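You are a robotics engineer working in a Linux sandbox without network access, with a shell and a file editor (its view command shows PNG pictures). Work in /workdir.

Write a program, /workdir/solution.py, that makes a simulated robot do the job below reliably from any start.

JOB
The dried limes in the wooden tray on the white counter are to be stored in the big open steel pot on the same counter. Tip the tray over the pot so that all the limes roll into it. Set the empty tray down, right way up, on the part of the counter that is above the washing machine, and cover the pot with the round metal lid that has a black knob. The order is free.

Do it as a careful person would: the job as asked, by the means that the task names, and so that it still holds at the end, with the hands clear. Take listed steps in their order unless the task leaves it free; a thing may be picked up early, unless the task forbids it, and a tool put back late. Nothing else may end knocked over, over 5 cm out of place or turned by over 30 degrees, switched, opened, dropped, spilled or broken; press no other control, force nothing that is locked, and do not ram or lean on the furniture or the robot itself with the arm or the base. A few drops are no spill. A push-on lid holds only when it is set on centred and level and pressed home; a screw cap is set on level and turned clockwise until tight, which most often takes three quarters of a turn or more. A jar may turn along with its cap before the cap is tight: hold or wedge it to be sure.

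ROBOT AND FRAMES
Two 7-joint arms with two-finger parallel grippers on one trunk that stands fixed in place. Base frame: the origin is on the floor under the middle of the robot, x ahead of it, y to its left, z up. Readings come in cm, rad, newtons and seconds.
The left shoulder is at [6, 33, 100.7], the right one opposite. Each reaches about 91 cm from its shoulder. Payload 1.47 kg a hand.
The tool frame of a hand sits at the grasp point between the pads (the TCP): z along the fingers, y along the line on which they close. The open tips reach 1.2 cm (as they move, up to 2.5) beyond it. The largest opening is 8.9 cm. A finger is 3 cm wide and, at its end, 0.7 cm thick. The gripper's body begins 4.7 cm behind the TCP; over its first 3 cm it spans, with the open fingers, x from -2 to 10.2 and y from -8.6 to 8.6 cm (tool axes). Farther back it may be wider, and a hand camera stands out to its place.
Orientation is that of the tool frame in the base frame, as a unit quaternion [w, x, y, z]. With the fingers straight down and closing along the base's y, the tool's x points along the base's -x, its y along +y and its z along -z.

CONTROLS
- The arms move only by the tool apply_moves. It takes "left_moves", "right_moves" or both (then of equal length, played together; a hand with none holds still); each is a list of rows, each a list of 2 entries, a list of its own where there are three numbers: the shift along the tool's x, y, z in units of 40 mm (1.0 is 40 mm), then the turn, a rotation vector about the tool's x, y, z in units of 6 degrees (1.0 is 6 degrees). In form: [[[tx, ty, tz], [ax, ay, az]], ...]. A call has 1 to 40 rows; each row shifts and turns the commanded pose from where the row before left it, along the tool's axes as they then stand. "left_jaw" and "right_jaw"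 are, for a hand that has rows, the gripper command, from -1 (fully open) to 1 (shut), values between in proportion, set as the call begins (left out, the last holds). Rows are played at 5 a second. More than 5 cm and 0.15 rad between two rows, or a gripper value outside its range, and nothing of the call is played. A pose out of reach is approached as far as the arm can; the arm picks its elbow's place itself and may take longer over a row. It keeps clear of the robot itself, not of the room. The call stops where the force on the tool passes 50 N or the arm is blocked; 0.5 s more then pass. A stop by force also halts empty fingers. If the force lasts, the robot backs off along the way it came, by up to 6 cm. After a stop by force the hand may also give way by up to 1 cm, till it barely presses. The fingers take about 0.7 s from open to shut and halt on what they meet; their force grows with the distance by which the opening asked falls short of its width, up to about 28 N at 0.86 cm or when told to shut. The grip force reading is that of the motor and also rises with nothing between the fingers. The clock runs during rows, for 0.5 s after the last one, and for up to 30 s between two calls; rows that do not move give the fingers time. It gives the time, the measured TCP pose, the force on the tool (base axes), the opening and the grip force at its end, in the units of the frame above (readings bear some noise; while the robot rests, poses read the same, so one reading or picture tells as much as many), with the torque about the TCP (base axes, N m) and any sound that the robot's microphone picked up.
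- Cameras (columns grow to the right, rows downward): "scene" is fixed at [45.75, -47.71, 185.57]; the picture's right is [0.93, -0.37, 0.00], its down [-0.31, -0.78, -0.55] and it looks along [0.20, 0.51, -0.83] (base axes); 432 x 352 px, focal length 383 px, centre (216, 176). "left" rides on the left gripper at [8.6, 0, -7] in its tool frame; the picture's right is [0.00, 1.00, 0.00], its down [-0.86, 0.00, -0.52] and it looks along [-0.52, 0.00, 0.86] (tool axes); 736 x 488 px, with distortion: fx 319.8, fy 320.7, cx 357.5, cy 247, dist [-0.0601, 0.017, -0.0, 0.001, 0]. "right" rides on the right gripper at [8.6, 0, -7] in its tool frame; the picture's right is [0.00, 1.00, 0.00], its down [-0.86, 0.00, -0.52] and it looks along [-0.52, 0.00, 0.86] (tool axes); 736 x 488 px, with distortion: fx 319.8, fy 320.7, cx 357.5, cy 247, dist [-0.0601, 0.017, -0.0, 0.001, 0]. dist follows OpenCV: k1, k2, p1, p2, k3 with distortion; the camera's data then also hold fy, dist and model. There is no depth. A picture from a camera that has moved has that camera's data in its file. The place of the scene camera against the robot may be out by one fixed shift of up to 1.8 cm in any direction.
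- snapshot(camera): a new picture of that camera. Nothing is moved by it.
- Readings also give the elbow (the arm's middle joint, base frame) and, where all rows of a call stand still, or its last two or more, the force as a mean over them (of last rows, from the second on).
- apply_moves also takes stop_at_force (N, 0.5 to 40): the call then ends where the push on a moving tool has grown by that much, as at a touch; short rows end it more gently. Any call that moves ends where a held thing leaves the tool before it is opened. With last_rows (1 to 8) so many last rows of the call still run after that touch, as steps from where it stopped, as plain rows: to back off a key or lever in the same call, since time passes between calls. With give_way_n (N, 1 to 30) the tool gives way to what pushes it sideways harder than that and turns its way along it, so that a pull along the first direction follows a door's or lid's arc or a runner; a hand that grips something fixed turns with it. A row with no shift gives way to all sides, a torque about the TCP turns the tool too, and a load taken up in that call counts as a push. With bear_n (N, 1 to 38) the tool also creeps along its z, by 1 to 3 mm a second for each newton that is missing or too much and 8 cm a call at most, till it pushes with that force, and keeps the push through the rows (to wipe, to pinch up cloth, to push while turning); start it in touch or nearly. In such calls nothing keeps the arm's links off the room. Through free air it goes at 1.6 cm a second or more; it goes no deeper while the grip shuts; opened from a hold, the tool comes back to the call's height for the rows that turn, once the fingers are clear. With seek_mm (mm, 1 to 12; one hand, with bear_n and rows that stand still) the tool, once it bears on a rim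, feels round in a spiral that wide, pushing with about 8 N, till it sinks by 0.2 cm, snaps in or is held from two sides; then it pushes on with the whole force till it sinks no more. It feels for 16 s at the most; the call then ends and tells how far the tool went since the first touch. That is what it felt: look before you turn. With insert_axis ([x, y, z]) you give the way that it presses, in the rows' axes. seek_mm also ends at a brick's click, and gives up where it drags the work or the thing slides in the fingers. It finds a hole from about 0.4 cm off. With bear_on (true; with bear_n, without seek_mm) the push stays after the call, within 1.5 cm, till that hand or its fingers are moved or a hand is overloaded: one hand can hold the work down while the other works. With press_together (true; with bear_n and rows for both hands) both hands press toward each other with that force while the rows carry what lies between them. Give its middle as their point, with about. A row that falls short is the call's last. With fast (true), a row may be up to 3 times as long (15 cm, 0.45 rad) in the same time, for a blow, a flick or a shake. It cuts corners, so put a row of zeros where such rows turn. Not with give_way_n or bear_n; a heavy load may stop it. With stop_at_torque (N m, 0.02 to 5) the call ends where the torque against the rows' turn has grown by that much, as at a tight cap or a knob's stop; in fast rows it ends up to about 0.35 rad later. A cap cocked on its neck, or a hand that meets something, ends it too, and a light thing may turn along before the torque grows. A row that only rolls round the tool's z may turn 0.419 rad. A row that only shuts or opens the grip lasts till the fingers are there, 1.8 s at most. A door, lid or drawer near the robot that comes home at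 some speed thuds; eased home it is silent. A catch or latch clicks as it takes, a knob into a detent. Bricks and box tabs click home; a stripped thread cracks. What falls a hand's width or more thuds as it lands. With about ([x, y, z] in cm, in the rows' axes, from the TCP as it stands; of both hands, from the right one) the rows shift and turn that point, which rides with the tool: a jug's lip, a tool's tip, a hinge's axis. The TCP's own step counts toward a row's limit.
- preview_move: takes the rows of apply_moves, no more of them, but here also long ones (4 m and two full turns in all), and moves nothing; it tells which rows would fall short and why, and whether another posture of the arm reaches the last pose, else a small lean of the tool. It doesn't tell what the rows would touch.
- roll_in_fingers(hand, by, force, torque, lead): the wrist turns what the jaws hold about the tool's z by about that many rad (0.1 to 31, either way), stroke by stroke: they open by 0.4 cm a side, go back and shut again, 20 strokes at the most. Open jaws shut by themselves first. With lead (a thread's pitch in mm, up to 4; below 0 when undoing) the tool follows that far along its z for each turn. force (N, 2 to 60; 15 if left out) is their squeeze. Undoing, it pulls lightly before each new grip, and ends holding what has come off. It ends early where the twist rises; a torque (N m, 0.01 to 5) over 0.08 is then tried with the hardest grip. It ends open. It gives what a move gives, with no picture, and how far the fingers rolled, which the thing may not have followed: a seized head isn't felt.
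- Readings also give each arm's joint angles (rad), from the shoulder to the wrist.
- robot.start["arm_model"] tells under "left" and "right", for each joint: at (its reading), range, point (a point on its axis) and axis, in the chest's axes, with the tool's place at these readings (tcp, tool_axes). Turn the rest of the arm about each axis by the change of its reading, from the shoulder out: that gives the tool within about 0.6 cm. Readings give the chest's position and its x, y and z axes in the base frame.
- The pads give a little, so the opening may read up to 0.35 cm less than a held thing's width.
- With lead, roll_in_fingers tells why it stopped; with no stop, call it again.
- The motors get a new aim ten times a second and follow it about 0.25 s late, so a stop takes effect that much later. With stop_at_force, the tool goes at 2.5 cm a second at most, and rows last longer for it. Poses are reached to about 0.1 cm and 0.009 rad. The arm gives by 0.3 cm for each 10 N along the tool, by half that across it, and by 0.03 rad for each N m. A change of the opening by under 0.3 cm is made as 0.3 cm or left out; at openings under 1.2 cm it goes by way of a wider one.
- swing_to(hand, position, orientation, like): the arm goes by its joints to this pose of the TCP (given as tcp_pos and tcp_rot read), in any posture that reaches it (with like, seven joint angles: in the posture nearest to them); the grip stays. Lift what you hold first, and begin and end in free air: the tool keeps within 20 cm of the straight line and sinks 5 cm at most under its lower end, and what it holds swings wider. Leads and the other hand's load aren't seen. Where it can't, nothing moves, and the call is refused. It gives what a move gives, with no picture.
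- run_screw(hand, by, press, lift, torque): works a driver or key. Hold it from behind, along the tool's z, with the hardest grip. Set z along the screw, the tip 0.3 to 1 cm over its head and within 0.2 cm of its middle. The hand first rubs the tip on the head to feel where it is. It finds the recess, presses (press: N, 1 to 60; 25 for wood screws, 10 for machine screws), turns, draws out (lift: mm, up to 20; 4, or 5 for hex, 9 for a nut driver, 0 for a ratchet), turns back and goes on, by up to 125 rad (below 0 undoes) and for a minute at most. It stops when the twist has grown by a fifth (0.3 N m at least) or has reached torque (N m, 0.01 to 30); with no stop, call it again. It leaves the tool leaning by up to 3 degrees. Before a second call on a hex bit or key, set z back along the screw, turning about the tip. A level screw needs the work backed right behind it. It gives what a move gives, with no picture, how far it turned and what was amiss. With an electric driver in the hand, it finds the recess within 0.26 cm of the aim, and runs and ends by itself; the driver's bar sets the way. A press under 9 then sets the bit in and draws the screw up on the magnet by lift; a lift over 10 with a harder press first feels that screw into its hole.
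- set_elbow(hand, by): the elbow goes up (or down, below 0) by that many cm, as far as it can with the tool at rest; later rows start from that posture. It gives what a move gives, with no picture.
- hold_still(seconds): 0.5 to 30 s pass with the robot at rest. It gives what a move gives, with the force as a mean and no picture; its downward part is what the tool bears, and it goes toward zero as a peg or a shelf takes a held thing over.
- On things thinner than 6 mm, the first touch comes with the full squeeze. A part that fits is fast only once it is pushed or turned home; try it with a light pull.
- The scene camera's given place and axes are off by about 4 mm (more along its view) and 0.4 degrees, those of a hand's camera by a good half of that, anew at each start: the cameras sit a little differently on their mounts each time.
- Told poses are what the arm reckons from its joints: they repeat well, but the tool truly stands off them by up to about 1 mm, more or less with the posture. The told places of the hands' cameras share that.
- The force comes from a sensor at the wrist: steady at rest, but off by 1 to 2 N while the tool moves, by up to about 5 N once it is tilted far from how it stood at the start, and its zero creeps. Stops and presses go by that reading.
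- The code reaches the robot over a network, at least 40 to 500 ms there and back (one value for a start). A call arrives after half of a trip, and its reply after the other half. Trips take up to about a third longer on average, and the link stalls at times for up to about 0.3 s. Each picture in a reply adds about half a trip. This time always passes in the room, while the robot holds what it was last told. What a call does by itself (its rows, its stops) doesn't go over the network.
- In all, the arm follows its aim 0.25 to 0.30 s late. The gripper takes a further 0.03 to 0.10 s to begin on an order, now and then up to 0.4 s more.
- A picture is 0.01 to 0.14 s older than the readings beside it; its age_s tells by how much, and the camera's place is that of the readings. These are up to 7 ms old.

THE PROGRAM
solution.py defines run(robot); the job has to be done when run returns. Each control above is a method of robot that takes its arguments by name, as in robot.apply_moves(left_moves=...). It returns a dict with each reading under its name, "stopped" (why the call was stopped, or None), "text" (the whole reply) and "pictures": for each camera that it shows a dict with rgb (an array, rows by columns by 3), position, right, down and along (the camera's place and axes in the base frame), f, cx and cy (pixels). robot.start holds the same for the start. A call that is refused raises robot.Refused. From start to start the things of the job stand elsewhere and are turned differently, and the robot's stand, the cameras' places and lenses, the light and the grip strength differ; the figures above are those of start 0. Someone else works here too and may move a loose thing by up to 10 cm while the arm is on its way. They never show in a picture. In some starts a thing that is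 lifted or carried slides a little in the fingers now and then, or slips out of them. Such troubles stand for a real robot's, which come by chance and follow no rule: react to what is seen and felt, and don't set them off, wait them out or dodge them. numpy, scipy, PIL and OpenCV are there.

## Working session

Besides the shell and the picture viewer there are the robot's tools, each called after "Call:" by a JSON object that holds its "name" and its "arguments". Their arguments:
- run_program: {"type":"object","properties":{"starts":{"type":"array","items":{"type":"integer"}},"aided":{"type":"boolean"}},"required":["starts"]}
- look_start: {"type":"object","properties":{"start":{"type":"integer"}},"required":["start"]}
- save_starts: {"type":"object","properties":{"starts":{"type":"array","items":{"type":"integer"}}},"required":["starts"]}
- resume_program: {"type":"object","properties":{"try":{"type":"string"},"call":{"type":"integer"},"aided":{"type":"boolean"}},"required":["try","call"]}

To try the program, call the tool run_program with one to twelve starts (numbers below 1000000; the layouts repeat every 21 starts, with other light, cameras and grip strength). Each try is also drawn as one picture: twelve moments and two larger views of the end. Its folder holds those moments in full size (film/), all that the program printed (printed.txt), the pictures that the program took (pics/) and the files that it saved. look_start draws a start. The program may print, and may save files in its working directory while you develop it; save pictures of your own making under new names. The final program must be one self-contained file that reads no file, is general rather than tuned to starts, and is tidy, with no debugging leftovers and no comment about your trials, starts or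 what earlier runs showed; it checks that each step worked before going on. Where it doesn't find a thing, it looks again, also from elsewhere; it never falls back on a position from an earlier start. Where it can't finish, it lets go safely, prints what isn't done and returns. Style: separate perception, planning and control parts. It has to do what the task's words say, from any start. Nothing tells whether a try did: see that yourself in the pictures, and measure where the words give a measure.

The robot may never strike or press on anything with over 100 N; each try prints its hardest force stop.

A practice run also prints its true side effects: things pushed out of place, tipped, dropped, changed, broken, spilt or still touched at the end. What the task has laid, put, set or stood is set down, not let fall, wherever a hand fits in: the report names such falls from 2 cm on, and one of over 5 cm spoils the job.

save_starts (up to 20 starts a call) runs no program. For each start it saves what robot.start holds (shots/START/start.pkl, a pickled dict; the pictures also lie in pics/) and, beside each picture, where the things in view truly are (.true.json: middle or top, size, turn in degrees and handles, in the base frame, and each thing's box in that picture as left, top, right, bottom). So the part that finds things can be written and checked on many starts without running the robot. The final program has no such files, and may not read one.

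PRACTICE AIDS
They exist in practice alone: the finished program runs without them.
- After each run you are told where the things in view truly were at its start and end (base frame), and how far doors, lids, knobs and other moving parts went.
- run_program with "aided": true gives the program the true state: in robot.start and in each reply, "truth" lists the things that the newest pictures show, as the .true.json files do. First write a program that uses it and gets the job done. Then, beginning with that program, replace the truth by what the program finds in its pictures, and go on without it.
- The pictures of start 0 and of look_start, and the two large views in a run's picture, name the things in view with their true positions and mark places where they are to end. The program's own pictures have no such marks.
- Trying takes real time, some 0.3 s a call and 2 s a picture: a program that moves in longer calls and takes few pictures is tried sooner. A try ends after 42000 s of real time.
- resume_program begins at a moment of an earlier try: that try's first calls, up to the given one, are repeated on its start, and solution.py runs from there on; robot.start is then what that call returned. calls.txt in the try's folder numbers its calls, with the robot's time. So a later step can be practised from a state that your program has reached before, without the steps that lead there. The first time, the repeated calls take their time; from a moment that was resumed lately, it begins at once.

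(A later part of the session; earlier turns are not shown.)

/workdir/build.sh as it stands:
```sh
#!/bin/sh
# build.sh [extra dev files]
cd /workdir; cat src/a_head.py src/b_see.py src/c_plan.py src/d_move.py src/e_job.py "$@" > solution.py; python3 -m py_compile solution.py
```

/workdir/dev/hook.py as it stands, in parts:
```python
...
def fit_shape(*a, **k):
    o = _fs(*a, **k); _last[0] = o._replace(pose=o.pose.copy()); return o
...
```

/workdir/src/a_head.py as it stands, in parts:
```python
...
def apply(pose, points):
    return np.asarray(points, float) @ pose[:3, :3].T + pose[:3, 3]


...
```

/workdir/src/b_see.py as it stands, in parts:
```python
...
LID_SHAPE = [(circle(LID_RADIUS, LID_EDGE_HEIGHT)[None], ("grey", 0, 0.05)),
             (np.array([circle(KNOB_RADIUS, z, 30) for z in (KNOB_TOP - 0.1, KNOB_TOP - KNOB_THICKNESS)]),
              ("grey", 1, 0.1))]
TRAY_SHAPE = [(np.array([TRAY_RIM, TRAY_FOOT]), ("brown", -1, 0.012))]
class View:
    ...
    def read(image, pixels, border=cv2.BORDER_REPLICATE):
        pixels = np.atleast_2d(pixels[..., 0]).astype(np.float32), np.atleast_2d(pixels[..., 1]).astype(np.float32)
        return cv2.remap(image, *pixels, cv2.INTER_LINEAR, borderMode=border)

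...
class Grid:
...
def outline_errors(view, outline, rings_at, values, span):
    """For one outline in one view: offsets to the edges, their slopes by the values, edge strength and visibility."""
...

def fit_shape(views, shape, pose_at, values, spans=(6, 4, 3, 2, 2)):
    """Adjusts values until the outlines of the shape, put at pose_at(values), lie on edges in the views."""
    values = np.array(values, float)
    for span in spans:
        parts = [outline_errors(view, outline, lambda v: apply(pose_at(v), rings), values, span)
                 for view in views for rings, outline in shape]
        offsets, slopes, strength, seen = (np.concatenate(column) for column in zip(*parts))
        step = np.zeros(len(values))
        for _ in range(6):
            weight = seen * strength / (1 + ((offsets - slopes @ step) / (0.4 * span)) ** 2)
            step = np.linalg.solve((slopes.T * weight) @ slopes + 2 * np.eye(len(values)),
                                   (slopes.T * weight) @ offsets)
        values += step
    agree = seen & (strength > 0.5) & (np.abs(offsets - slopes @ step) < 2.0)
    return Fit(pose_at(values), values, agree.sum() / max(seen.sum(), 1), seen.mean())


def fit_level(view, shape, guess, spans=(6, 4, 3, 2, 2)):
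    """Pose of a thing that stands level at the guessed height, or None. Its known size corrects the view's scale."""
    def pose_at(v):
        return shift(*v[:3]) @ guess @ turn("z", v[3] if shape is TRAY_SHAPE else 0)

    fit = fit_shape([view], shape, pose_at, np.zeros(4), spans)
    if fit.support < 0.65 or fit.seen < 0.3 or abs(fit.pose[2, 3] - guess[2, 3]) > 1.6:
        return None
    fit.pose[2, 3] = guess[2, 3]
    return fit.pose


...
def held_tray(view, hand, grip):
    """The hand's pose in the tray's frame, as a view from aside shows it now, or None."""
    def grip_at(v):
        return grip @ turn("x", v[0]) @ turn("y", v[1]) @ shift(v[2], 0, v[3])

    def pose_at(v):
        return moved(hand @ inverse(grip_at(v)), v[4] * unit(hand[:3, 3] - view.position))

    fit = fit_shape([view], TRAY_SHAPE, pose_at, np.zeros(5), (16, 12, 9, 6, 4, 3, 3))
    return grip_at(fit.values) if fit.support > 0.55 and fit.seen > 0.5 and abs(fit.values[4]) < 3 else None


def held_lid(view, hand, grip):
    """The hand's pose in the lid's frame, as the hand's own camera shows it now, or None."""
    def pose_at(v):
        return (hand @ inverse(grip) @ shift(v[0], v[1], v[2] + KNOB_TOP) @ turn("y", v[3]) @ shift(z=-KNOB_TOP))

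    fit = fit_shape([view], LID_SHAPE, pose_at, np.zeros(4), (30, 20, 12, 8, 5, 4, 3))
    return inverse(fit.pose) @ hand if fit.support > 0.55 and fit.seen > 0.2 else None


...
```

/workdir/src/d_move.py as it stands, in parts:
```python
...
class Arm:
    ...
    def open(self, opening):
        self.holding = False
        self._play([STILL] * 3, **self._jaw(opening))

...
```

```bash
cd /workdir && cat src/d_move.py src/e_job.py; cat dev/hook.py
```

```text
# ------------------------------------------------------------------------------------------------- control

STILL = [[0.0, 0.0, 0.0], [0.0, 0.0, 0.0]]


class Arm:
    """One arm with its latest readings, and whether it is meant to be holding something."""

    def __init__(self, robot, side):
        self.robot, self.side = robot, side
        self.model = ArmModel(robot.start, side)
        self.holding = False
        self._note(robot.start)

    def _note(self, reply):
        w, x, y, z = reply[self.side + "_tcp_rot"]
        self.pose = pose_of(reply[self.side + "_tcp_pos"], Rotation.from_quat([x, y, z, w]).as_matrix())
        self.opening = reply[self.side + "_gripper_width"]
        self.force = np.array(reply.get(self.side + "_mean force", reply[self.side + "_contact_force"]))
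        self.stopped = reply.get("stopped")
        if self.holding and self.opening < 0.12:
            self.holding = False
            raise Setback(f"what the {self.side} hand held has slipped out")

    def _play(self, rows, **options):
        for first in range(0, len(rows), 40):
            self._note(self.robot.apply_moves(**{self.side + "_moves": rows[first:first + 40]}, **options))
            if self.stopped:
                break

    def _rows(self, poses, step, turn_step):
        rows, here = [], self.pose
        for goal in poses:
            offset, rotation = (goal - here)[:3, 3], rotation_between(here, goal)
            count = int(max(np.linalg.norm(offset) / step, np.degrees(np.linalg.norm(rotation)) / turn_step)) + 1
            for row in range(count):
                axes = here[:3, :3] @ Rotation.from_rotvec(rotation * row / count).as_matrix()
                rows.append([(axes.T @ offset / count / 4).tolist(), (np.degrees(rotation) / count / 6).tolist()])
            here = goal
        return rows

    def _jaw(self, opening):
        return {} if opening is None else {self.side + "_jaw": float(np.clip(1 - 2 * opening / FULL_OPENING, -1, 1))}

    def move(self, *poses, step=3.0, turn_step=6.0, opening=None):
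        """Goes through the poses on straight lines, and makes sure that it has arrived."""
        self._play(self._rows(poses, step, turn_step), **self._jaw(opening))
        if self.stopped or not self.is_at(poses[-1]):
            raise Setback(f"the {self.side} hand did not get where it was sent ({self.stopped or 'out of reach'})")

    def feel(self, offset, force, step=0.45):
        """Moves by the offset until a touch of that force; tells whether there was one."""
        self._play(self._rows([moved(self.pose, offset)], step, 6.0), stop_at_force=force)
        return bool(self.stopped)

    def sweep(self, offset, force):
        """Moves by the offset while bearing on what is under the fingertips."""
        self._play(self._rows([moved(self.pose, offset)], 0.4, 6.0), bear_n=force)

    def wait(self, rows=3):
        self._play([STILL] * rows)

    def open(self, opening):
        self.holding = False
        self._play([STILL] * 3, **self._jaw(opening))

    def shut(self, least, most):
        """Shuts the fingers; tells whether they hold something of a width in that range."""
        self._play([STILL] * 5, **self._jaw(0))
        self.holding = least <= self.opening <= most
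        return self.holding

    def swing(self, pose):
        """Goes to the pose by the joints, ending in the working posture."""
        x, y, z, w = Rotation.from_matrix(pose[:3, :3]).as_quat().tolist()
        self._note(self.robot.swing_to(hand=self.side, position=pose[:3, 3].tolist(), orientation=[w, x, y, z],
                                       like=self.model.working_posture(pose).tolist()))

    def travel(self, pose, opening=None):
        """Takes the hand to the pose over the top of everything on the counter."""
        if self.pose[2, 3] < TRAVEL_Z - 1:
            self._play(self._rows([at_height(self.pose, TRAVEL_Z)], 3.0, 6.0))
        if pose[2, 3] < TRAVEL_Z:
            self.move(at_height(pose, TRAVEL_Z), pose, opening=opening)
        elif not self.is_at(pose) or (opening is not None and abs(opening - self.opening) > 0.3):
            self.move(pose, opening=opening)

    def is_at(self, pose):
        return gap_between(self.pose, pose) < 1.2 and np.linalg.norm(rotation_between(self.pose, pose)) < 0.07

    def look(self):
        return View(self.robot.snapshot(camera=self.side)["pictures"][self.side], self.opening)


# ------------------------------------------------------------------------------------------------- the job

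HOME = {"right": viewpoint((48, -14, 132), 0, 55), "left": viewpoint((48, 26, 132), 0, 55)}
LOOKOUTS = [("left", viewpoint((60, 36, 132), -15, 48)), ("right", viewpoint((60, -24, 132), 15, 48)),
            ("left", viewpoint((36, 26, 130), 0, 38)), ("right", viewpoint((36, -12, 130), 0, 38))]
WALL_OPENING, KNOB_OPENING, LIME_OPENING = 2.2, 6.5, 5.0


class Job:
    """Looks, takes the next step that is still needed, and looks again until none is."""

    def __init__(self, robot):
        self.robot = robot
        self.failures = (Setback, robot.Refused)
        self.left, self.right = Arm(robot, "left"), Arm(robot, "right")
        self.arms = {"left": self.left, "right": self.right}
        self.views = {}
        self.washer = self.pot = self.tray = self.lid = None
        self.strays, self.fumbled, self.blocked = [], [], []
        self.tray_grip = self.lid_grip = None
        self.tray_set_at = self.lid_set_at = None
        self.tray_empty, self.pot_filled, self.pot_in_place = False, False, True
        self.pours = self.regrips = 0

    # The order of the work

    def work(self):
        setbacks = 0
        for _ in range(30):
            try:
                self.survey()
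                step = self.next_step()
                if step is None:
                    return
                step()
            except self.failures as reason:
                print(f"Setback: {reason}")
                self.let_go()
                setbacks += 1
                if setbacks == 10:
                    return

    def next_step(self):
        must_gather = any(self.worth_trying(lime) for lime in self.strays)
        must_pour = not self.tray_empty and self.pours < 5
        if self.is_covered() and (must_gather or must_pour or not self.pot_in_place):
            return self.uncover_pot
        if must_gather:
            return self.gather_stray
        if must_pour:
            return self.empty_tray
        if not self.tray_is_placed():
            return self.move_tray
        return None if self.lid_is_placed() else self.cover_pot

    def not_done(self):
        checks = {"the tray is not known to be empty": self.tray_empty,
                  "no limes were seen in the pot": self.pot_filled,
                  f"{len(self.strays)} lime(s) lie on the counter": not self.strays,
                  "the tray is not set down above the washing machine": self.tray_is_placed(),
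                  "the pot is not covered": self.lid_is_placed()}
        return [text for text, passed in checks.items() if not passed]

    def is_covered(self):
        return self.lid is not None and self.lid[2, 3] > COUNTER_Z + POT_HEIGHT / 2

    def tray_is_placed(self):
        return self.tray is not None and self.tray_set_at is not None and gap_between(self.tray, self.tray_set_at) < 2.5

    def lid_is_placed(self):
        return (self.is_covered() and self.lid_set_at is not None and self.pot_in_place
                and gap_between(self.lid, self.pot) < 0.9)

    def worth_trying(self, lime):
        return sum(np.linalg.norm(lime - place) < 2.5 for place in self.fumbled) < 2

    def let_go(self):
        """Puts down what a hand still holds, and takes both hands clear."""
        for arm, put_down in ((self.left, self.set_tray_down), (self.right, self.return_lid)):
            with contextlib.suppress(*self.failures):
                if arm.holding and (self.tray_grip if arm is self.left else self.lid_grip) is not None:
                    put_down()
            with contextlib.suppress(*self.failures):
                if arm.holding:
                    arm.feel(UP * (COUNTER_Z - arm.pose[2, 3]), 7)
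                    arm.open(arm.opening + 2)
        self.tray_grip = self.lid_grip = None
        for arm in (self.right, self.left):
            with contextlib.suppress(*self.failures):
                self.go_home(arm)

    def go_home(self, arm):
        try:
            arm.travel(HOME[arm.side], opening=FULL_OPENING)
        except Setback:
            arm.swing(HOME[arm.side])
            arm.open(FULL_OPENING)

    # Looking

    def survey(self):
        for arm in (self.right, self.left):
            if self.views:
                self.go_home(arm)
            else:
                arm.swing(HOME[arm.side])
        self.views = {side: arm.look() for side, arm in self.arms.items()}
        self.tray = self.lid = None
        if self.washer is None:
            first_views = [View(self.robot.start["pictures"][side], FULL_OPENING) for side in self.arms]
            self.washer = self.find("washing machine", find_washer, first_views)
        from_right = [self.views["right"], self.views["left"]]
        self.lid = self.find("lid", find_lid, from_right)
        if self.is_covered() and self.pot is not None:
            self.pot_in_place = all(pot_stands_at(view, self.pot) for view in from_right)
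        else:
            self.pot, self.pot_in_place = self.find("pot", find_pot, from_right), True
        self.tray = self.find("tray", find_tray, from_right[::-1])
        self.strays = []
        for view in from_right:
            self.note_strays(view)

    def find(self, name, finder, views):
        """What the finder makes of the first view that shows the thing, going to other viewpoints if need be."""
        for view in itertools.chain(views, (self.look_from(*lookout) for lookout in LOOKOUTS)):
            found = finder(view)
            if found is not None:
                return found
        raise Setback(f"the {name} is not to be seen standing as it should")

    def look_from(self, side, pose):
        self.arms[side].travel(pose, opening=FULL_OPENING)
        view = self.arms[side].look()
        self.go_home(self.arms[side])
        return view

    def strays_in(self, view):
        return find_strays(view, self.washer, [apply(self.pot, POT_HULL), apply(self.tray, TRAY_BODY)])

    def note_strays(self, view):
        self.strays += [lime for lime in self.strays_in(view)
                        if all(np.linalg.norm(lime - other) > 2.2 for other in self.strays)]

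    def watch_tray(self):
        """Sees with the right hand's camera how the tray lies in the left hand, and whether the pot has moved."""
        view = self.right.look()
        pot = find_pot(view)
        if pot is not None and gap_between(pot, self.pot) > 1.5:
            self.pot = pot
        grip = held_tray(view, self.left.pose, self.tray_grip)
        if grip is not None:
            self.tray_grip = grip
        return grip is not None

    # The tray

    def empty_tray(self):
        first_grip = self.take_tray()
        self.check_hold(first_grip)
        self.tip_tray(0, 40, 1.6)
        self.watch_tray()
        self.check_hold(first_grip)
        self.pours += 1
        self.tip_tray(40, POUR_TILTS[-1], 1.3)
        self.left.wait()
        self.set_tray_down()
        self.left.travel(viewpoint(self.tray[:3, 3] + [-10, 0, 32], 0, 36), opening=FULL_OPENING)
        view = self.left.look()
        tray = fit_flat_tray(view, self.tray)
        self.tray_empty = tray is not None and lime_evidence(view, tray) < 0.25

    def move_tray(self):
        self.take_tray()
        self.set_tray_down()

    def take_tray(self):
        """Takes the tray by its end wall and lifts it above the pot's rim; gives the grip as it was taken."""
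        arm = self.left
        self.right.travel(viewpoint(self.pot[:3, 3] + [-20, -40, 31.5], 67, 88), opening=FULL_OPENING)
        if not any(self.straddle_wall(grip) for grip in tray_grips(arm.model, self.tray, self.pot)):
            raise Setback("the fingers do not get down astride the tray's wall")
        if not arm.shut(0.15, 0.7):
            arm.open(WALL_OPENING + arm.opening)
            raise Setback("the fingers did not close on the tray's wall")
        self.tray_set_at = None
        taken_at = arm.pose
        self.tray_grip = first_grip = inverse(self.tray) @ taken_at
        aside = self.lift(arm, self.tray, TRAY_RIM)
        if not self.watch_tray():
            self.tray_grip = None
            arm.move(aside, moved(taken_at, UP * 2), step=1.5)
            raise Setback("the tray does not lie in the hand as it should")
        return first_grip

    def straddle_wall(self, grip):
        """Lowers the open fingers on both sides of the wall, rolling a lime aside if one is in the way."""
        arm = self.left
        for _ in range(3):
            arm.travel(moved(self.tray @ grip, UP * 9), opening=WALL_OPENING)
            expected, self.tray = self.tray, fit_flat_tray(arm.look(), self.tray)
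            if self.tray is None or gap_between(self.tray, expected) > 2.5:
                raise Setback("the tray is no longer where it was seen")
            hand = self.tray @ grip
            arm.move(moved(hand, UP * 4.6))
            arm.feel(-UP * 4.6, 4)
            if arm.pose[2, 3] < hand[2, 3] + 0.4:
                return True
            inward = -self.tray[:3, 1]
            arm.move(moved(arm.pose, UP * 1.5 - inward * 1.9), opening=4.5)
            arm.feel(-UP * 3, 3)
            arm.sweep(inward * 3.4, 2)
        return False

    def lift(self, arm, thing, outline):
        """Lifts a thing to the carrying height without brushing the pot; gives the pose from which it went up."""
        start = arm.pose
        arm.move(moved(start, UP * 1.5), step=0.5)
        aside = moved(arm.pose, sidestep(apply(thing, outline), self.pot, 2.0) * (thing[2, 3] < POT_RIM_Z - 1))
        arm.move(aside, moved(aside, UP * (CARRY_Z - thing[2, 3] - 1.5)), step=1.4)
        return aside

    def check_hold(self, first_grip):
        sunk, turned = grip_slip(first_grip, self.tray_grip)
        if self.regrips < 2 and (sunk > 1.3 or turned > 9):
            self.regrips += 1
            raise Setback("the tray has slid in the fingers and has to be taken anew")

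    def tip_tray(self, first, last, pace, raised=0.0):
        path = Pour(self.left.model, self.pot, self.tray_grip).path(first, last, pace)
        self.left.move(*(moved(tray @ self.tray_grip, UP * raised) for tray in path), step=2.5, turn_step=5.5)

    def set_tray_down(self):
        arm = self.left
        tilt = tilt_of(arm.pose @ inverse(self.tray_grip))
        if tilt > 12:
            self.tip_tray(tilt, 0, 4.0, raised=2.0)
        for _ in range(3):
            place = self.hover_with_tray()
            hand = place @ self.tray_grip
            arm.move(moved(hand, UP * 2.5), step=1.6)
            if arm.feel(-UP * 4.5, 6) and arm.pose[2, 3] < hand[2, 3] + 1.6:
                arm.open(WALL_OPENING)
                self.tray, self.tray_set_at, self.tray_grip = place, place, None
                arm.move(moved(arm.pose, UP * 6))
                return
            self.blocked.append(place[:3, 3])
            arm.move(at_height(place, CARRY_Z) @ self.tray_grip, step=1.6)
        raise Setback("the tray does not come to rest on the counter")

    def hover_with_tray(self):
        """Carries the tray over the place where it is to stand, and gives that place."""
        for look_again in (True, False):
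            obstacles = ([(self.lid[:3, 3], LID_RADIUS + 1.5)] + [(lime, LIME_RADIUS + 1) for lime in self.strays])
            place = tray_place(self.left.model, self.tray_grip, self.pot, self.washer, obstacles, self.blocked)
            if place is None:
                raise Setback("there is no room for the tray above the washing machine")
            self.left.move(at_height(place, CARRY_Z + 1) @ self.tray_grip, step=2.0, turn_step=4.5)
            if look_again:
                self.watch_tray()
        return place

    # Limes that missed the pot

    def gather_stray(self):
        """Puts a loose lime back in the tray, or in the pot if the hand that has it does not reach the tray."""
        lime = next(lime for lime in self.strays if self.worth_trying(lime))
        self.fumbled.append(lime)
        obstacles = np.vstack([apply(self.tray, TRAY_BODY[:360]), apply(self.lid, LID_BODY)])
        plans = ((arm, lime_grip(arm.model, lime, self.pot, obstacles)) for arm in (self.left, self.right))
        arm, hand = next((plan for plan in plans if plan[1] is not None), (None, None))
        if arm is None:
            print("A lime lies where no hand can take it")
            return
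        other = self.right if arm is self.left else self.left
        other.travel(moved(HOME[other.side], [0, 18 if other is self.left else -28, 0]))
        arm.travel(moved(hand, UP * 9), opening=FULL_OPENING)
        seen = min(self.strays_in(arm.look()), key=lambda found: np.linalg.norm(found - lime), default=None)
        if seen is None or np.linalg.norm(seen - lime) > 2.5:
            return
        hand = moved(hand, seen - lime)
        arm.move(moved(hand, UP * 4), opening=LIME_OPENING)
        arm.feel(-UP * 4, 5)
        if not arm.shut(1.2, 4.5):
            arm.open(LIME_OPENING)
            return
        over_tray, over_pot = (facing(arm.model, place) @ pinch(lean, 4.0)
                               for place, lean in ((self.tray, 40), (self.pot, 60)))
        if arm.model.spare_reach(over_tray, at_height(over_tray, TRAVEL_Z)) > 1.0:
            arm.travel(over_tray)
            arm.feel(-UP * 2.8, 3)
            self.tray_empty = False
        else:
            arm.travel(over_pot)
        arm.open(LIME_OPENING)

    # The lid

    def cover_pot(self):
        arm = self.right
        grip = knob_grip(arm.model, self.lid, self.pot)
        if not self.is_covered():
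            arm.travel(moved(facing(arm.model, self.pot) @ shift(-9.5) @ grip, UP * 11), opening=FULL_OPENING)
            view = arm.look()
            pot = find_pot(view)
            if pot is None or gap_between(pot, self.pot) > 2.5:
                raise Setback("the pot is no longer where it was seen")
            self.pot, self.pot_filled = pot, pot_holds_limes(view, pot)
            self.note_strays(view)
            if self.next_step() != self.cover_pot:
                return
        self.take_lid(grip)
        pot = find_pot(self.left.look()) if not self.is_covered() else None
        if pot is not None and gap_between(pot, self.pot) > 1.5:
            self.pot = pot
        self.set_lid_down(self.pot)
        self.lid_set_at = self.pot

    def uncover_pot(self):
        place = shift(self.washer.front + 17, self.lid[1, 3] - 36, COUNTER_Z)
        self.take_lid(knob_grip(self.right.model, self.lid, place))
        self.set_lid_down(place)

    def return_lid(self):
        self.set_lid_down(self.lid)

    def take_lid(self, grip):
        arm = self.right
        arm.travel(facing(arm.model, self.lid) @ grip @ shift(3, 0, -9), opening=FULL_OPENING)
        seen = find_lid(arm.look())
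        if seen is None or gap_between(seen, self.lid) > 2.5:
            raise Setback("the lid is no longer where it was seen")
        self.lid = facing(arm.model, seen)
        arm.move(moved(self.lid @ grip, UP * 3), opening=KNOB_OPENING)
        arm.feel(-UP * 3, 5)
        if not arm.shut(2.9, 4.3):
            arm.open(KNOB_OPENING)
            raise Setback("the fingers did not close on the lid's knob")
        self.lid_set_at = None
        self.lid_grip = inverse(self.lid) @ arm.pose
        self.lift(arm, self.lid, circle(LID_RADIUS + 0.2))

    def set_lid_down(self, place):
        arm = self.right
        place = facing(arm.model, place)
        arm.move(at_height(place, CARRY_Z) @ self.lid_grip, step=1.6)
        grip = held_lid(arm.look(), arm.pose, self.lid_grip)
        hand = place @ self.lid_grip
        if grip is not None:
            hand = moved(hand, level_offset(arm.pose @ inverse(grip), place))
        arm.move(moved(hand, UP * 2.5), step=1.6)
        if not arm.feel(-UP * 4, 8, step=0.3):
            raise Setback("the lid found no support")
        arm.open(KNOB_OPENING)
        self.lid_grip = None
        arm.move(moved(arm.pose, UP * 4))


def run(robot):
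    job = Job(robot)
    job.work()
    job.let_go()
    missing = job.not_done()
    print("Not done: " + "; ".join(missing) if missing else "Done.")


# ---- dev hook
_LOG = open('log.txt', 'w')
def L(*a): print(*a, file=_LOG, flush=True)
def _s(o):
    if isinstance(o, np.ndarray) and o.shape == (4, 4):
        return f'{np.round(o[:3,3],2).tolist()} yaw {yaw_of(o):.1f} tilt {tilt_of(o):.1f}'
    if isinstance(o, np.ndarray): return str(np.round(o, 2).tolist())
    if isinstance(o, list): return '[' + ', '.join(map(_s, o)) + ']'
    return str(o)
_last = [None]
def _wrap(name):
    f = globals()[name]
    def g(*a, **k):
        o = f(*a, **k); t = _last[0]; _last[0] = None
        L('    ', name, _s(o), '' if t is None else f'| z{t.pose[2,3]:.2f} {np.round(t.values,2).tolist()} s{t.support:.2f} v{t.seen:.2f}'); return o
    globals()[name] = g
_fs = fit_shape
def fit_shape(*a, **k):
    o = _fs(*a, **k); _last[0] = o._replace(pose=o.pose.copy()); return o
for _n in ('find_pot', 'find_lid', 'fit_flat_tray', 'held_tray', 'held_lid', 'find_washer', 'tray_place', 'find_strays', 'lime_evidence', 'pot_holds_limes', 'pot_stands_at', 'find_any_lid', 'find_any_tray'):
    if _n in globals(): _wrap(_n)
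class _Robot:
    def __init__(s, r): s.r = r; s.start = r.start; s.Refused = r.Refused; s.n = 0; s.p = 0
    def __getattr__(s, name):
        def g(**k):
            s.n += 1
            o = getattr(s.r, name)(**k)
            if name == 'snapshot': s.p += 1
            if name == 'snapshot':
                T = o.get('truth', [])
                lim = [t['centre'] for t in T if t['name'] == 'dried lime']
                L(s.n, 'snap', k['camera'], f'pic{s.n + s.p}', *[(t['name'][-4:], t['centre'], t['yaw'], t['tilt']) for t in T if t['name'] != 'dried lime'], *([lim] if globals().get('LIMES') else []))
            else:
                h = k.get('hand') or ('left' if 'left_moves' in k else 'right')
                L(s.n, name[:5], h[0], len(k.get(h + '_moves', [])), *[f'{a}={b:.2f}' for a, b in k.items() if isinstance(b, (int, float))], 't', o['t'], o[h + '_tcp_pos'], 'f', o.get(h + '_mean force', o[h + '_contact_force']), 'm', o[h + '_moment'], 'w', o[h + '_gripper_width'], (o['stopped'] or '')[:75], o.get('sound', '') or '')
            return o
        return g
_run = run
def run(robot):
    import traceback
    try: _run(_Robot(robot))
    except Exception: print('CRASH', traceback.format_exc()[-500:])
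_print = print
def print(*a, **k):
    if 'file' not in k: _print('>>', *a, file=_LOG, flush=True)
    _print(*a, **k)
```

```bash
cd /workdir && ls runs/016_start0 runs/016_start0/film runs/016_start0/pics | head -80; grep -n ">>\|held_tray\|lime_ev\|held_lid" runs/016_start0/log.txt
```

```text
runs/016_start0:
calls.txt
film
film.png
log.txt
pics
printed.txt
solution.py

runs/016_start0/film:
00_0s.png
01_13s.png
02_31s.png
03_48s.png
04_63s.png
05_74s.png
06_96s.png
07_109s.png
08_125s.png
09_140s.png
10_165s.png
11_178s.png

runs/016_start0/pics:
000_left.json
000_left.png
000_right.json
000_right.png
000_scene.json
000_scene.png
004_left.json
004_left.png
005_right.json
005_right.png
009_left.json
009_left.png
018_right.json
018_right.png
021_right.json
021_right.png
030_right.json
030_right.png
041_left.json
041_left.png
046_left.json
046_left.png
047_right.json
047_right.png
050_right.json
050_right.png
053_right.json
053_right.png
063_left.json
063_left.png
064_right.json
064_right.png
066_right.json
066_right.png
069_right.json
069_right.png
079_left.json
079_left.png
080_right.json
080_right.png
082_right.json
082_right.png
085_right.json
085_right.png
092_left.json
092_left.png
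094_right.json
094_right.png
102_left.json
102_left.png
103_right.json
103_right.png
22:     held_tray [-0.11, 13.29, 3.08] yaw 0.2 tilt 155.2 | z103.08 [-1.55, -0.09, 0.24, 0.43, 0.93] s0.97 v1.00
26:     held_tray [-0.23, 13.29, 3.54] yaw 0.2 tilt 156.1 | z109.76 [1.09, -0.84, 0.07, -0.47, -0.17] s0.93 v1.00
35:     held_tray [-1.18, 13.35, 5.1] yaw 0.1 tilt 156.7 | z103.18 [-1.01, -0.65, -0.25, -1.81, -1.49] s0.99 v1.00
46:     lime_evidence 0.15768006 
70:>> Setback: what the right hand held has slipped out
93:>> Setback: what the right hand held has slipped out
120:     held_lid [-0.75, 0.03, 6.37] yaw -0.1 tilt 122.6 | z102.84 [0.14, -0.1, -0.73, -1.56] s0.90 v0.59
134:>> Done.
```

View /workdir/runs/016_start0/film.png

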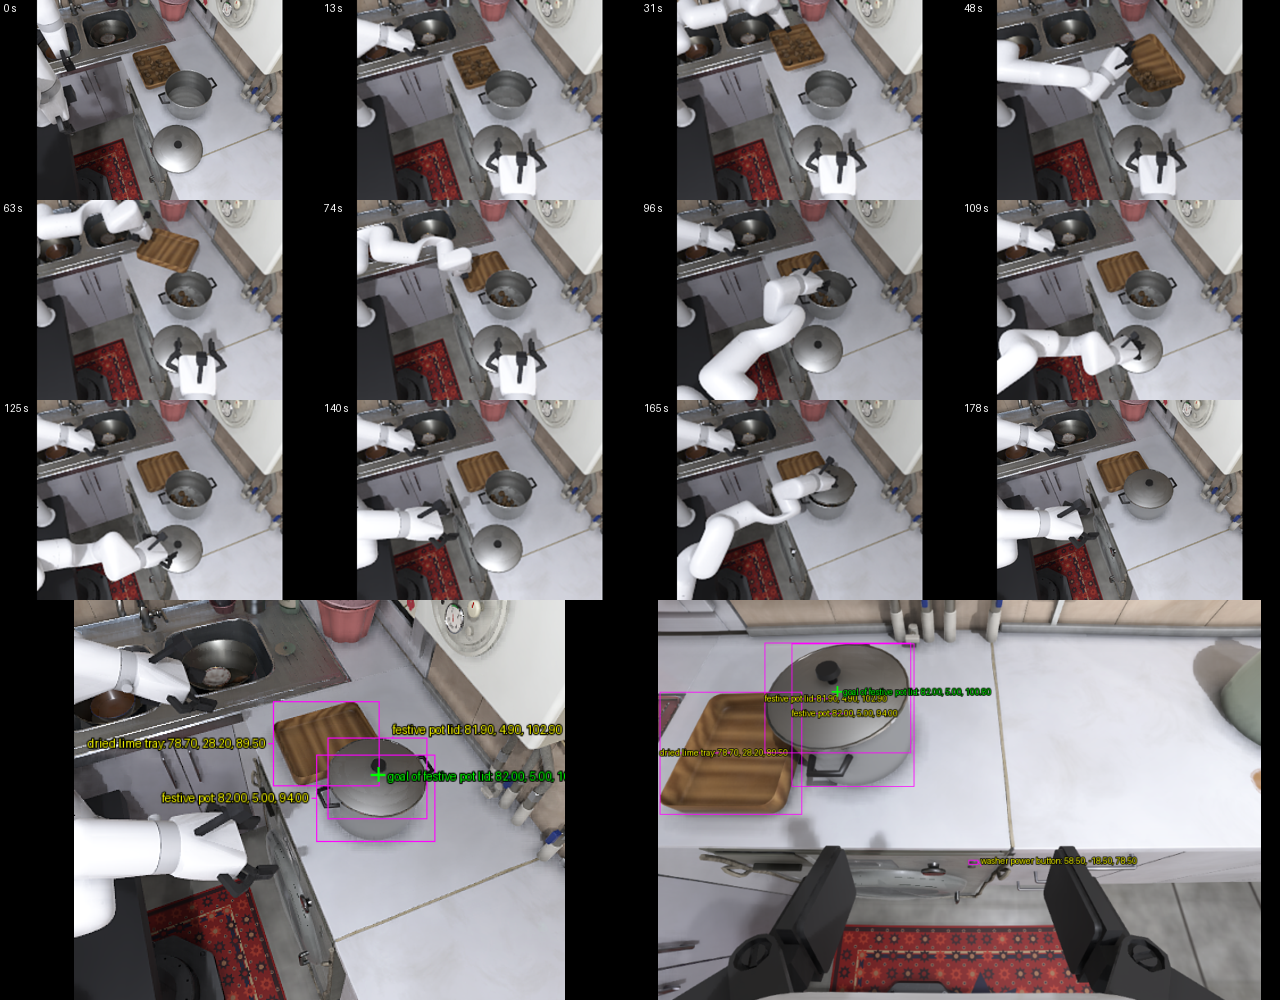

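```bash
cd /workdir && sed -n 12,45p runs/016_start0/log.txt | cut -c1-200; sed -n 60,72p runs/016_start0/log.txt | cut -c1-220;  sed -n 110,126p runs/016_start0/log.txt | cut -c1-220
```

```text
6 apply l 16 left_jaw=0.50 t 18.2 [76.01, 46.44, 99.7] f [-0.2, 0.0, 0.0] m [0.02, -0.02, 0.01] w 2.16  
7 snap left pic10 ('tray', [76.0, 33.0, 89.5], 0.0, 0) (' pot', [82.0, 5.0, 94.0], 0.0, 0)
     fit_flat_tray [76.39, 32.88, 87.5] yaw -0.1 tilt 0.0 | z87.18 [-0.11, -0.24, -0.32, 0.32] s0.97 v0.56
8 apply l 2 t 20.0 [75.94, 46.11, 95.44] f [0.0, 0.3, 0.9] m [-0.03, 0.03, -0.01] w 2.16  
9 apply l 11 stop_at_force=4.00 t 23.1 [75.9, 46.19, 90.82] f [0.0, 0.0, 0.2] m [0.0, 0.01, 0.01] w 2.16  
10 apply l 5 left_jaw=1.00 t 25.3 [75.91, 46.18, 90.87] f [-0.07, 0.2, 0.53] m [-0.03, 0.33, 0.09] w 0.27  
11 apply l 4 t 27.1 [75.9, 46.2, 92.36] f [0.2, -0.4, -3.5] m [0.56, 0.03, 0.03] w 0.32  
12 apply l 12 t 30.5 [75.88, 46.38, 106.85] f [-0.2, -0.1, -3.9] m [0.54, -0.04, 0.02] w 0.32  
13 snap right pic17 ('tray', [76.0, 33.0, 105.2], 0.0, 1) (' pot', [82.0, 5.0, 94.0], 0.0, 0)
     find_pot [82.13, 5.31, 100.5] yaw 0.0 tilt 0.0 | z100.61 [0.33, 0.31, 0.11, 0.0] s0.99 v1.00
     held_tray [-0.11, 13.29, 3.08] yaw 0.2 tilt 155.2 | z103.08 [-1.55, -0.09, 0.24, 0.43, 0.93] s0.97 v1.00
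14 apply l 34 t 38.8 [76.46, 29.44, 118.24] f [-0.3, 0.4, -4.2] m [0.37, 0.29, -0.09] w 0.32  
15 snap right pic20 ('tray', [84.2, 20.8, 111.2], 24.0, 39) (' pot', [82.0, 5.0, 94.0], 0.0, 0)
     find_pot [82.08, 5.18, 100.5] yaw 0.0 tilt 0.0 | z100.78 [-0.12, -0.62, 0.28, 0.0] s0.97 v1.00
     held_tray [-0.23, 13.29, 3.54] yaw 0.2 tilt 156.1 | z109.76 [1.09, -0.84, 0.07, -0.47, -0.17] s0.93 v1.00
16 apply l 40 t 48.2 [75.4, 14.09, 121.58] f [0.1, 0.4, -3.7] m [0.2, 0.27, -0.1] w 0.32  
17 apply l 26 t 54.3 [65.75, 7.0, 117.3] f [-0.1, 0.5, -3.0] m [0.11, 0.32, -0.19] w 0.32  
18 apply l 3 t 55.7 [65.79, 6.98, 117.25] f [-0.02, 0.29, -2.9] m [0.08, 0.3, -0.16] w 0.32  
19 apply l 32 t 63.0 [70.93, 36.57, 108.52] f [0.0, 0.0, -2.9] m [0.28, 0.28, 0.0] w 0.32  
     tray_place [78.5, 29.5, 87.5] yaw 90.0 tilt 0.0 
20 apply l 11 t 66.1 [65.16, 29.36, 108.02] f [0.0, -0.2, -3.5] m [0.06, 0.4, -0.03] w 0.36  
21 snap right pic27 ('tray', [78.5, 29.3, 104.9], 90.0, 1) (' pot', [82.0, 5.0, 94.0], 0.0, 0)
     find_pot [82.12, 5.26, 100.5] yaw 0.0 tilt 0.0 | z100.66 [-0.08, -0.14, 0.16, 0.0] s0.99 v1.00
     held_tray [-1.18, 13.35, 5.1] yaw 0.1 tilt 156.7 | z103.18 [-1.01, -0.65, -0.25, -1.81, -1.49] s0.99 v1.00
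     tray_place [78.5, 29.5, 87.5] yaw 90.0 tilt 0.0 
22 apply l 1 t 68.5 [65.15, 28.3, 109.59] f [0.0, 0.1, -3.1] m [-0.01, 0.41, -0.02] w 0.36  
23 apply l 10 t 71.4 [65.25, 28.32, 95.13] f [-0.2, 0.3, -2.9] m [-0.04, 0.39, -0.03] w 0.36  
24 apply l 11 stop_at_force=6.00 t 74.2 [65.24, 28.4, 92.28] f [-0.5, -0.3, -2.0] m [-0.04, 0.34, -0.06] w 0.32 stopped in row 10 (left hand): the force on the tool changed by as much as  
25 apply l 3 left_jaw=0.50 t 76.6 [65.16, 28.45, 92.26] f [-0.17, 0.08, -0.34] m [0.03, -0.06, -0.05] w 2.19  
26 apply l 3 t 78.1 [65.17, 28.41, 98.17] f [-0.1, 0.2, -0.2] m [-0.02, -0.01, -0.02] w 2.19  
27 apply l 5 t 80.0 [65.14, 28.37, 110.45] f [0.1, 0.1, -0.3] m [0.0, 0.02, -0.01] w 2.19  
28 apply l 17 left_jaw=-1.00 t 84.2 [65.65, 29.49, 108.86] f [-0.1, 0.1, 0.2] m [0.01, 0.0, 0.01] w 8.87  
29 snap left pic36 ('tray', [78.7, 28.2, 89.5], 90.0, 0) (' pot', [82.0, 5.0, 94.0], 0.0, 0)
     fit_flat_tray [79.13, 28.12, 87.5] yaw 89.7 tilt 0.0 | z87.20 [0.63, -1.38, -0.3, -0.32] s1.00 v0.97
     pot_holds_limes True 
     find_strays [] 
37 apply r 12 right_jaw=-1.00 t 102.4 [60.97, -18.26, 100.26] f [-0.4, 0.7, 0.8] m [-0.08, 0.06, -0.09] w 8.87  
38 snap right pic49 ('tray', [78.7, 28.2, 89.5], 90.0, 0) (' pot', [82.0, 5.0, 94.0], 0.0, 0)
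     find_lid [67.46, -16.58, 87.5] yaw 0.0 tilt 0.0 | z87.40 [-0.34, -0.38, -0.1, 0.0] s0.95 v0.72
39 apply r 3 right_jaw=-0.47 t 104.5 [66.82, -16.68, 96.06] f [-0.5, 0.7, 0.8] m [-0.08, 0.06, -0.1] w 6.48  
40 apply r 7 stop_at_force=5.00 t 106.9 [66.86, -16.73, 93.04] f [-0.2, 0.7, 0.7] m [-0.08, 0.08, -0.09] w 6.48  
41 apply r 5 right_jaw=1.00 t 109.2 [66.86, -16.73, 93.07] f [-0.38, 0.71, 0.78] m [-0.01, 0.06, -0.08] w 3.76  
42 apply r 4 t 110.8 [66.83, -16.69, 94.51] f [-0.3, 0.7, -2.2] m [-0.07, 0.07, -0.09] w 3.76  
43 apply r 12 t 112.6 [66.8, -16.83, 99.5] f [-0.3, 0.5, 0.4] m [-0.06, 0.03, -0.09] w 0.0 stopped in row 5 (right hand): the held thing left the tool; the commanded  
>> Setback: what the right hand held has slipped out
44 apply r 4 t 114.4 [66.77, -16.87, 110.5] f [-0.5, 0.8, 0.4] m [-0.08, 0.02, -0.11] w 0.0  
45 apply r 7 right_jaw=-1.00 t 116.9 [48.82, -13.93, 120.94] f [-0.3, 1.1, 0.0] m [-0.1, -0.03, -0.13] w 8.87  
     find_lid [67.46, -16.32, 87.5] yaw 0.0 tilt 0.0 | z87.39 [-0.34, -0.12, -0.11, 0.0] s0.97 v0.73
65 apply r 3 right_jaw=-0.47 t 150.5 [66.84, -16.59, 96.11] f [-0.5, 0.6, 0.8] m [-0.08, 0.07, -0.09] w 6.48  
66 apply r 7 stop_at_force=5.00 t 152.8 [66.85, -16.56, 93.13] f [-0.5, 0.8, 0.8] m [-0.1, 0.05, -0.12] w 6.48  
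67 apply r 5 right_jaw=1.00 t 155.1 [66.85, -16.56, 93.12] f [-0.46, 0.82, 0.7] m [-0.17, 0.01, -0.18] w 3.76  
68 apply r 4 t 156.7 [66.86, -16.55, 94.58] f [-0.3, 0.8, -2.4] m [-0.09, 0.05, -0.12] w 3.76  
69 apply r 12 t 160.0 [66.79, -16.57, 109.05] f [-0.4, 0.6, -2.3] m [-0.08, 0.05, -0.1] w 3.76  
70 snap left pic90 ('tray', [78.7, 28.2, 89.5], 90.0, 0) (' pot', [82.0, 5.0, 94.0], 0.0, 0)
     find_pot [82.74, 4.58, 100.5] yaw 0.0 tilt 0.0 | z100.17 [0.54, -0.02, -0.33, 0.0] s0.98 v1.00
71 apply r 17 t 164.8 [81.67, 4.82, 109.19] f [-0.2, 0.5, -1.5] m [-0.12, 0.13, -0.05] w 3.76  
72 snap right pic93 ('tray', [78.7, 28.2, 89.5], 90.0, 0) (' pot', [82.0, 5.0, 94.0], 0.0, 0)
     held_lid [-0.75, 0.03, 6.37] yaw -0.1 tilt 122.6 | z102.84 [0.14, -0.1, -0.73, -1.56] s0.90 v0.59
73 apply r 1 t 166.4 [81.32, 4.67, 108.54] f [-0.2, 0.2, -2.0] m [-0.11, 0.13, -0.05] w 3.76  
74 apply r 14 stop_at_force=8.00 t 169.8 [81.36, 4.67, 106.12] f [-0.3, 0.6, 1.2] m [-0.13, 0.03, -0.1] w 3.76 stopped in row 13 (right hand): the force on the tool changed by as much as 
75 apply r 3 right_jaw=-0.47 t 171.9 [81.36, 4.68, 106.09] f [-0.35, 0.54, 1.27] m [-0.11, 0.11, -0.07] w 6.56  
76 apply r 2 t 173.3 [81.39, 4.64, 110.11] f [-0.2, 0.5, 1.2] m [-0.12, 0.11, -0.08] w 6.56  
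77 apply r 14 right_jaw=-1.00 t 177.1 [48.72, -13.95, 121.01] f [-0.4, 1.0, 0.1] m [-0.08, -0.03, -0.11] w 8.84  
78 snap left pic100 ('tray', [78.7, 28.2, 89.5], 90.0, 0) (' pot', [82.0, 5.0, 94.0], 0.0, 0)
```

```bash
cd /workdir && python3 - <<'EOF'
import re
p='src/b_see.py'; s=open(p).read()
s=s.replace('''def fit_shape(views, shape, pose_at, values, spans=(6, 4, 3, 2, 2)):
    """Adjusts values until the outlines of the shape, put at pose_at(values), lie on edges in the views."""
    values = np.array(values, float)
    for span in spans:
        parts = [outline_errors(view, outline, lambda v: apply(pose_at(v), rings), values, span)
                 for view in views for rings, outline in shape]
''','''def fit_shape(view, shape, pose_at, stiffness, spans):
    """Adjusts values until the outlines of the shape, put at pose_at(values), lie on edges in the view.

    Each value starts at zero and is drawn back to it with its stiffness.
    """
    stiffness, values = np.array(stiffness, float), np.zeros(len(stiffness))
    for span in spans:
        parts = [outline_errors(view, outline, lambda v: apply(pose_at(v), rings), values, span)
                 for rings, outline in shape]
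''')
s=s.replace('''            step = np.linalg.solve((slopes.T * weight) @ slopes + 2 * np.eye(len(values)),
                                   (slopes.T * weight) @ offsets)
''','''            step = np.linalg.solve((slopes.T * weight) @ slopes + np.diag(stiffness + 2),
                                   (slopes.T * weight) @ offsets - stiffness * values)
''')
s=s.replace("fit_shape([view], shape, pose_at, np.zeros(4), spans)","fit_shape(view, shape, pose_at, (0, 0, 0, 0), spans)")
s=s.replace("fit_shape([view], TRAY_SHAPE, pose_at, np.zeros(5), (16, 12, 9, 6, 4, 3, 3))","fit_shape(view, TRAY_SHAPE, pose_at, (0, 0, 10, 0, 30), (16, 12, 9, 6, 4, 3, 3))")
s=s.replace("fit_shape([view], LID_SHAPE, pose_at, np.zeros(4), (30, 20, 12, 8, 5, 4, 3))","fit_shape(view, LID_SHAPE, pose_at, (0, 0, 0, 0), (30, 20, 12, 8, 5, 4, 3))")
open(p,'w').write(s)
EOF
sed -i "s/f'pic{s.n + s.p}', //" dev/hook.py
./build.sh dev/hook.py; grep -n "fit_shape" src/*.py
```

```text
src/b_see.py:158:def fit_shape(view, shape, pose_at, stiffness, spans):
src/b_see.py:183:    fit = fit_shape(view, shape, pose_at, (0, 0, 0, 0), spans)
src/b_see.py:265:    fit = fit_shape(view, TRAY_SHAPE, pose_at, (0, 0, 10, 0, 30), (16, 12, 9, 6, 4, 3, 3))
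src/b_see.py:274:    fit = fit_shape(view, LID_SHAPE, pose_at, (0, 0, 0, 0), (30, 20, 12, 8, 5, 4, 3))
```

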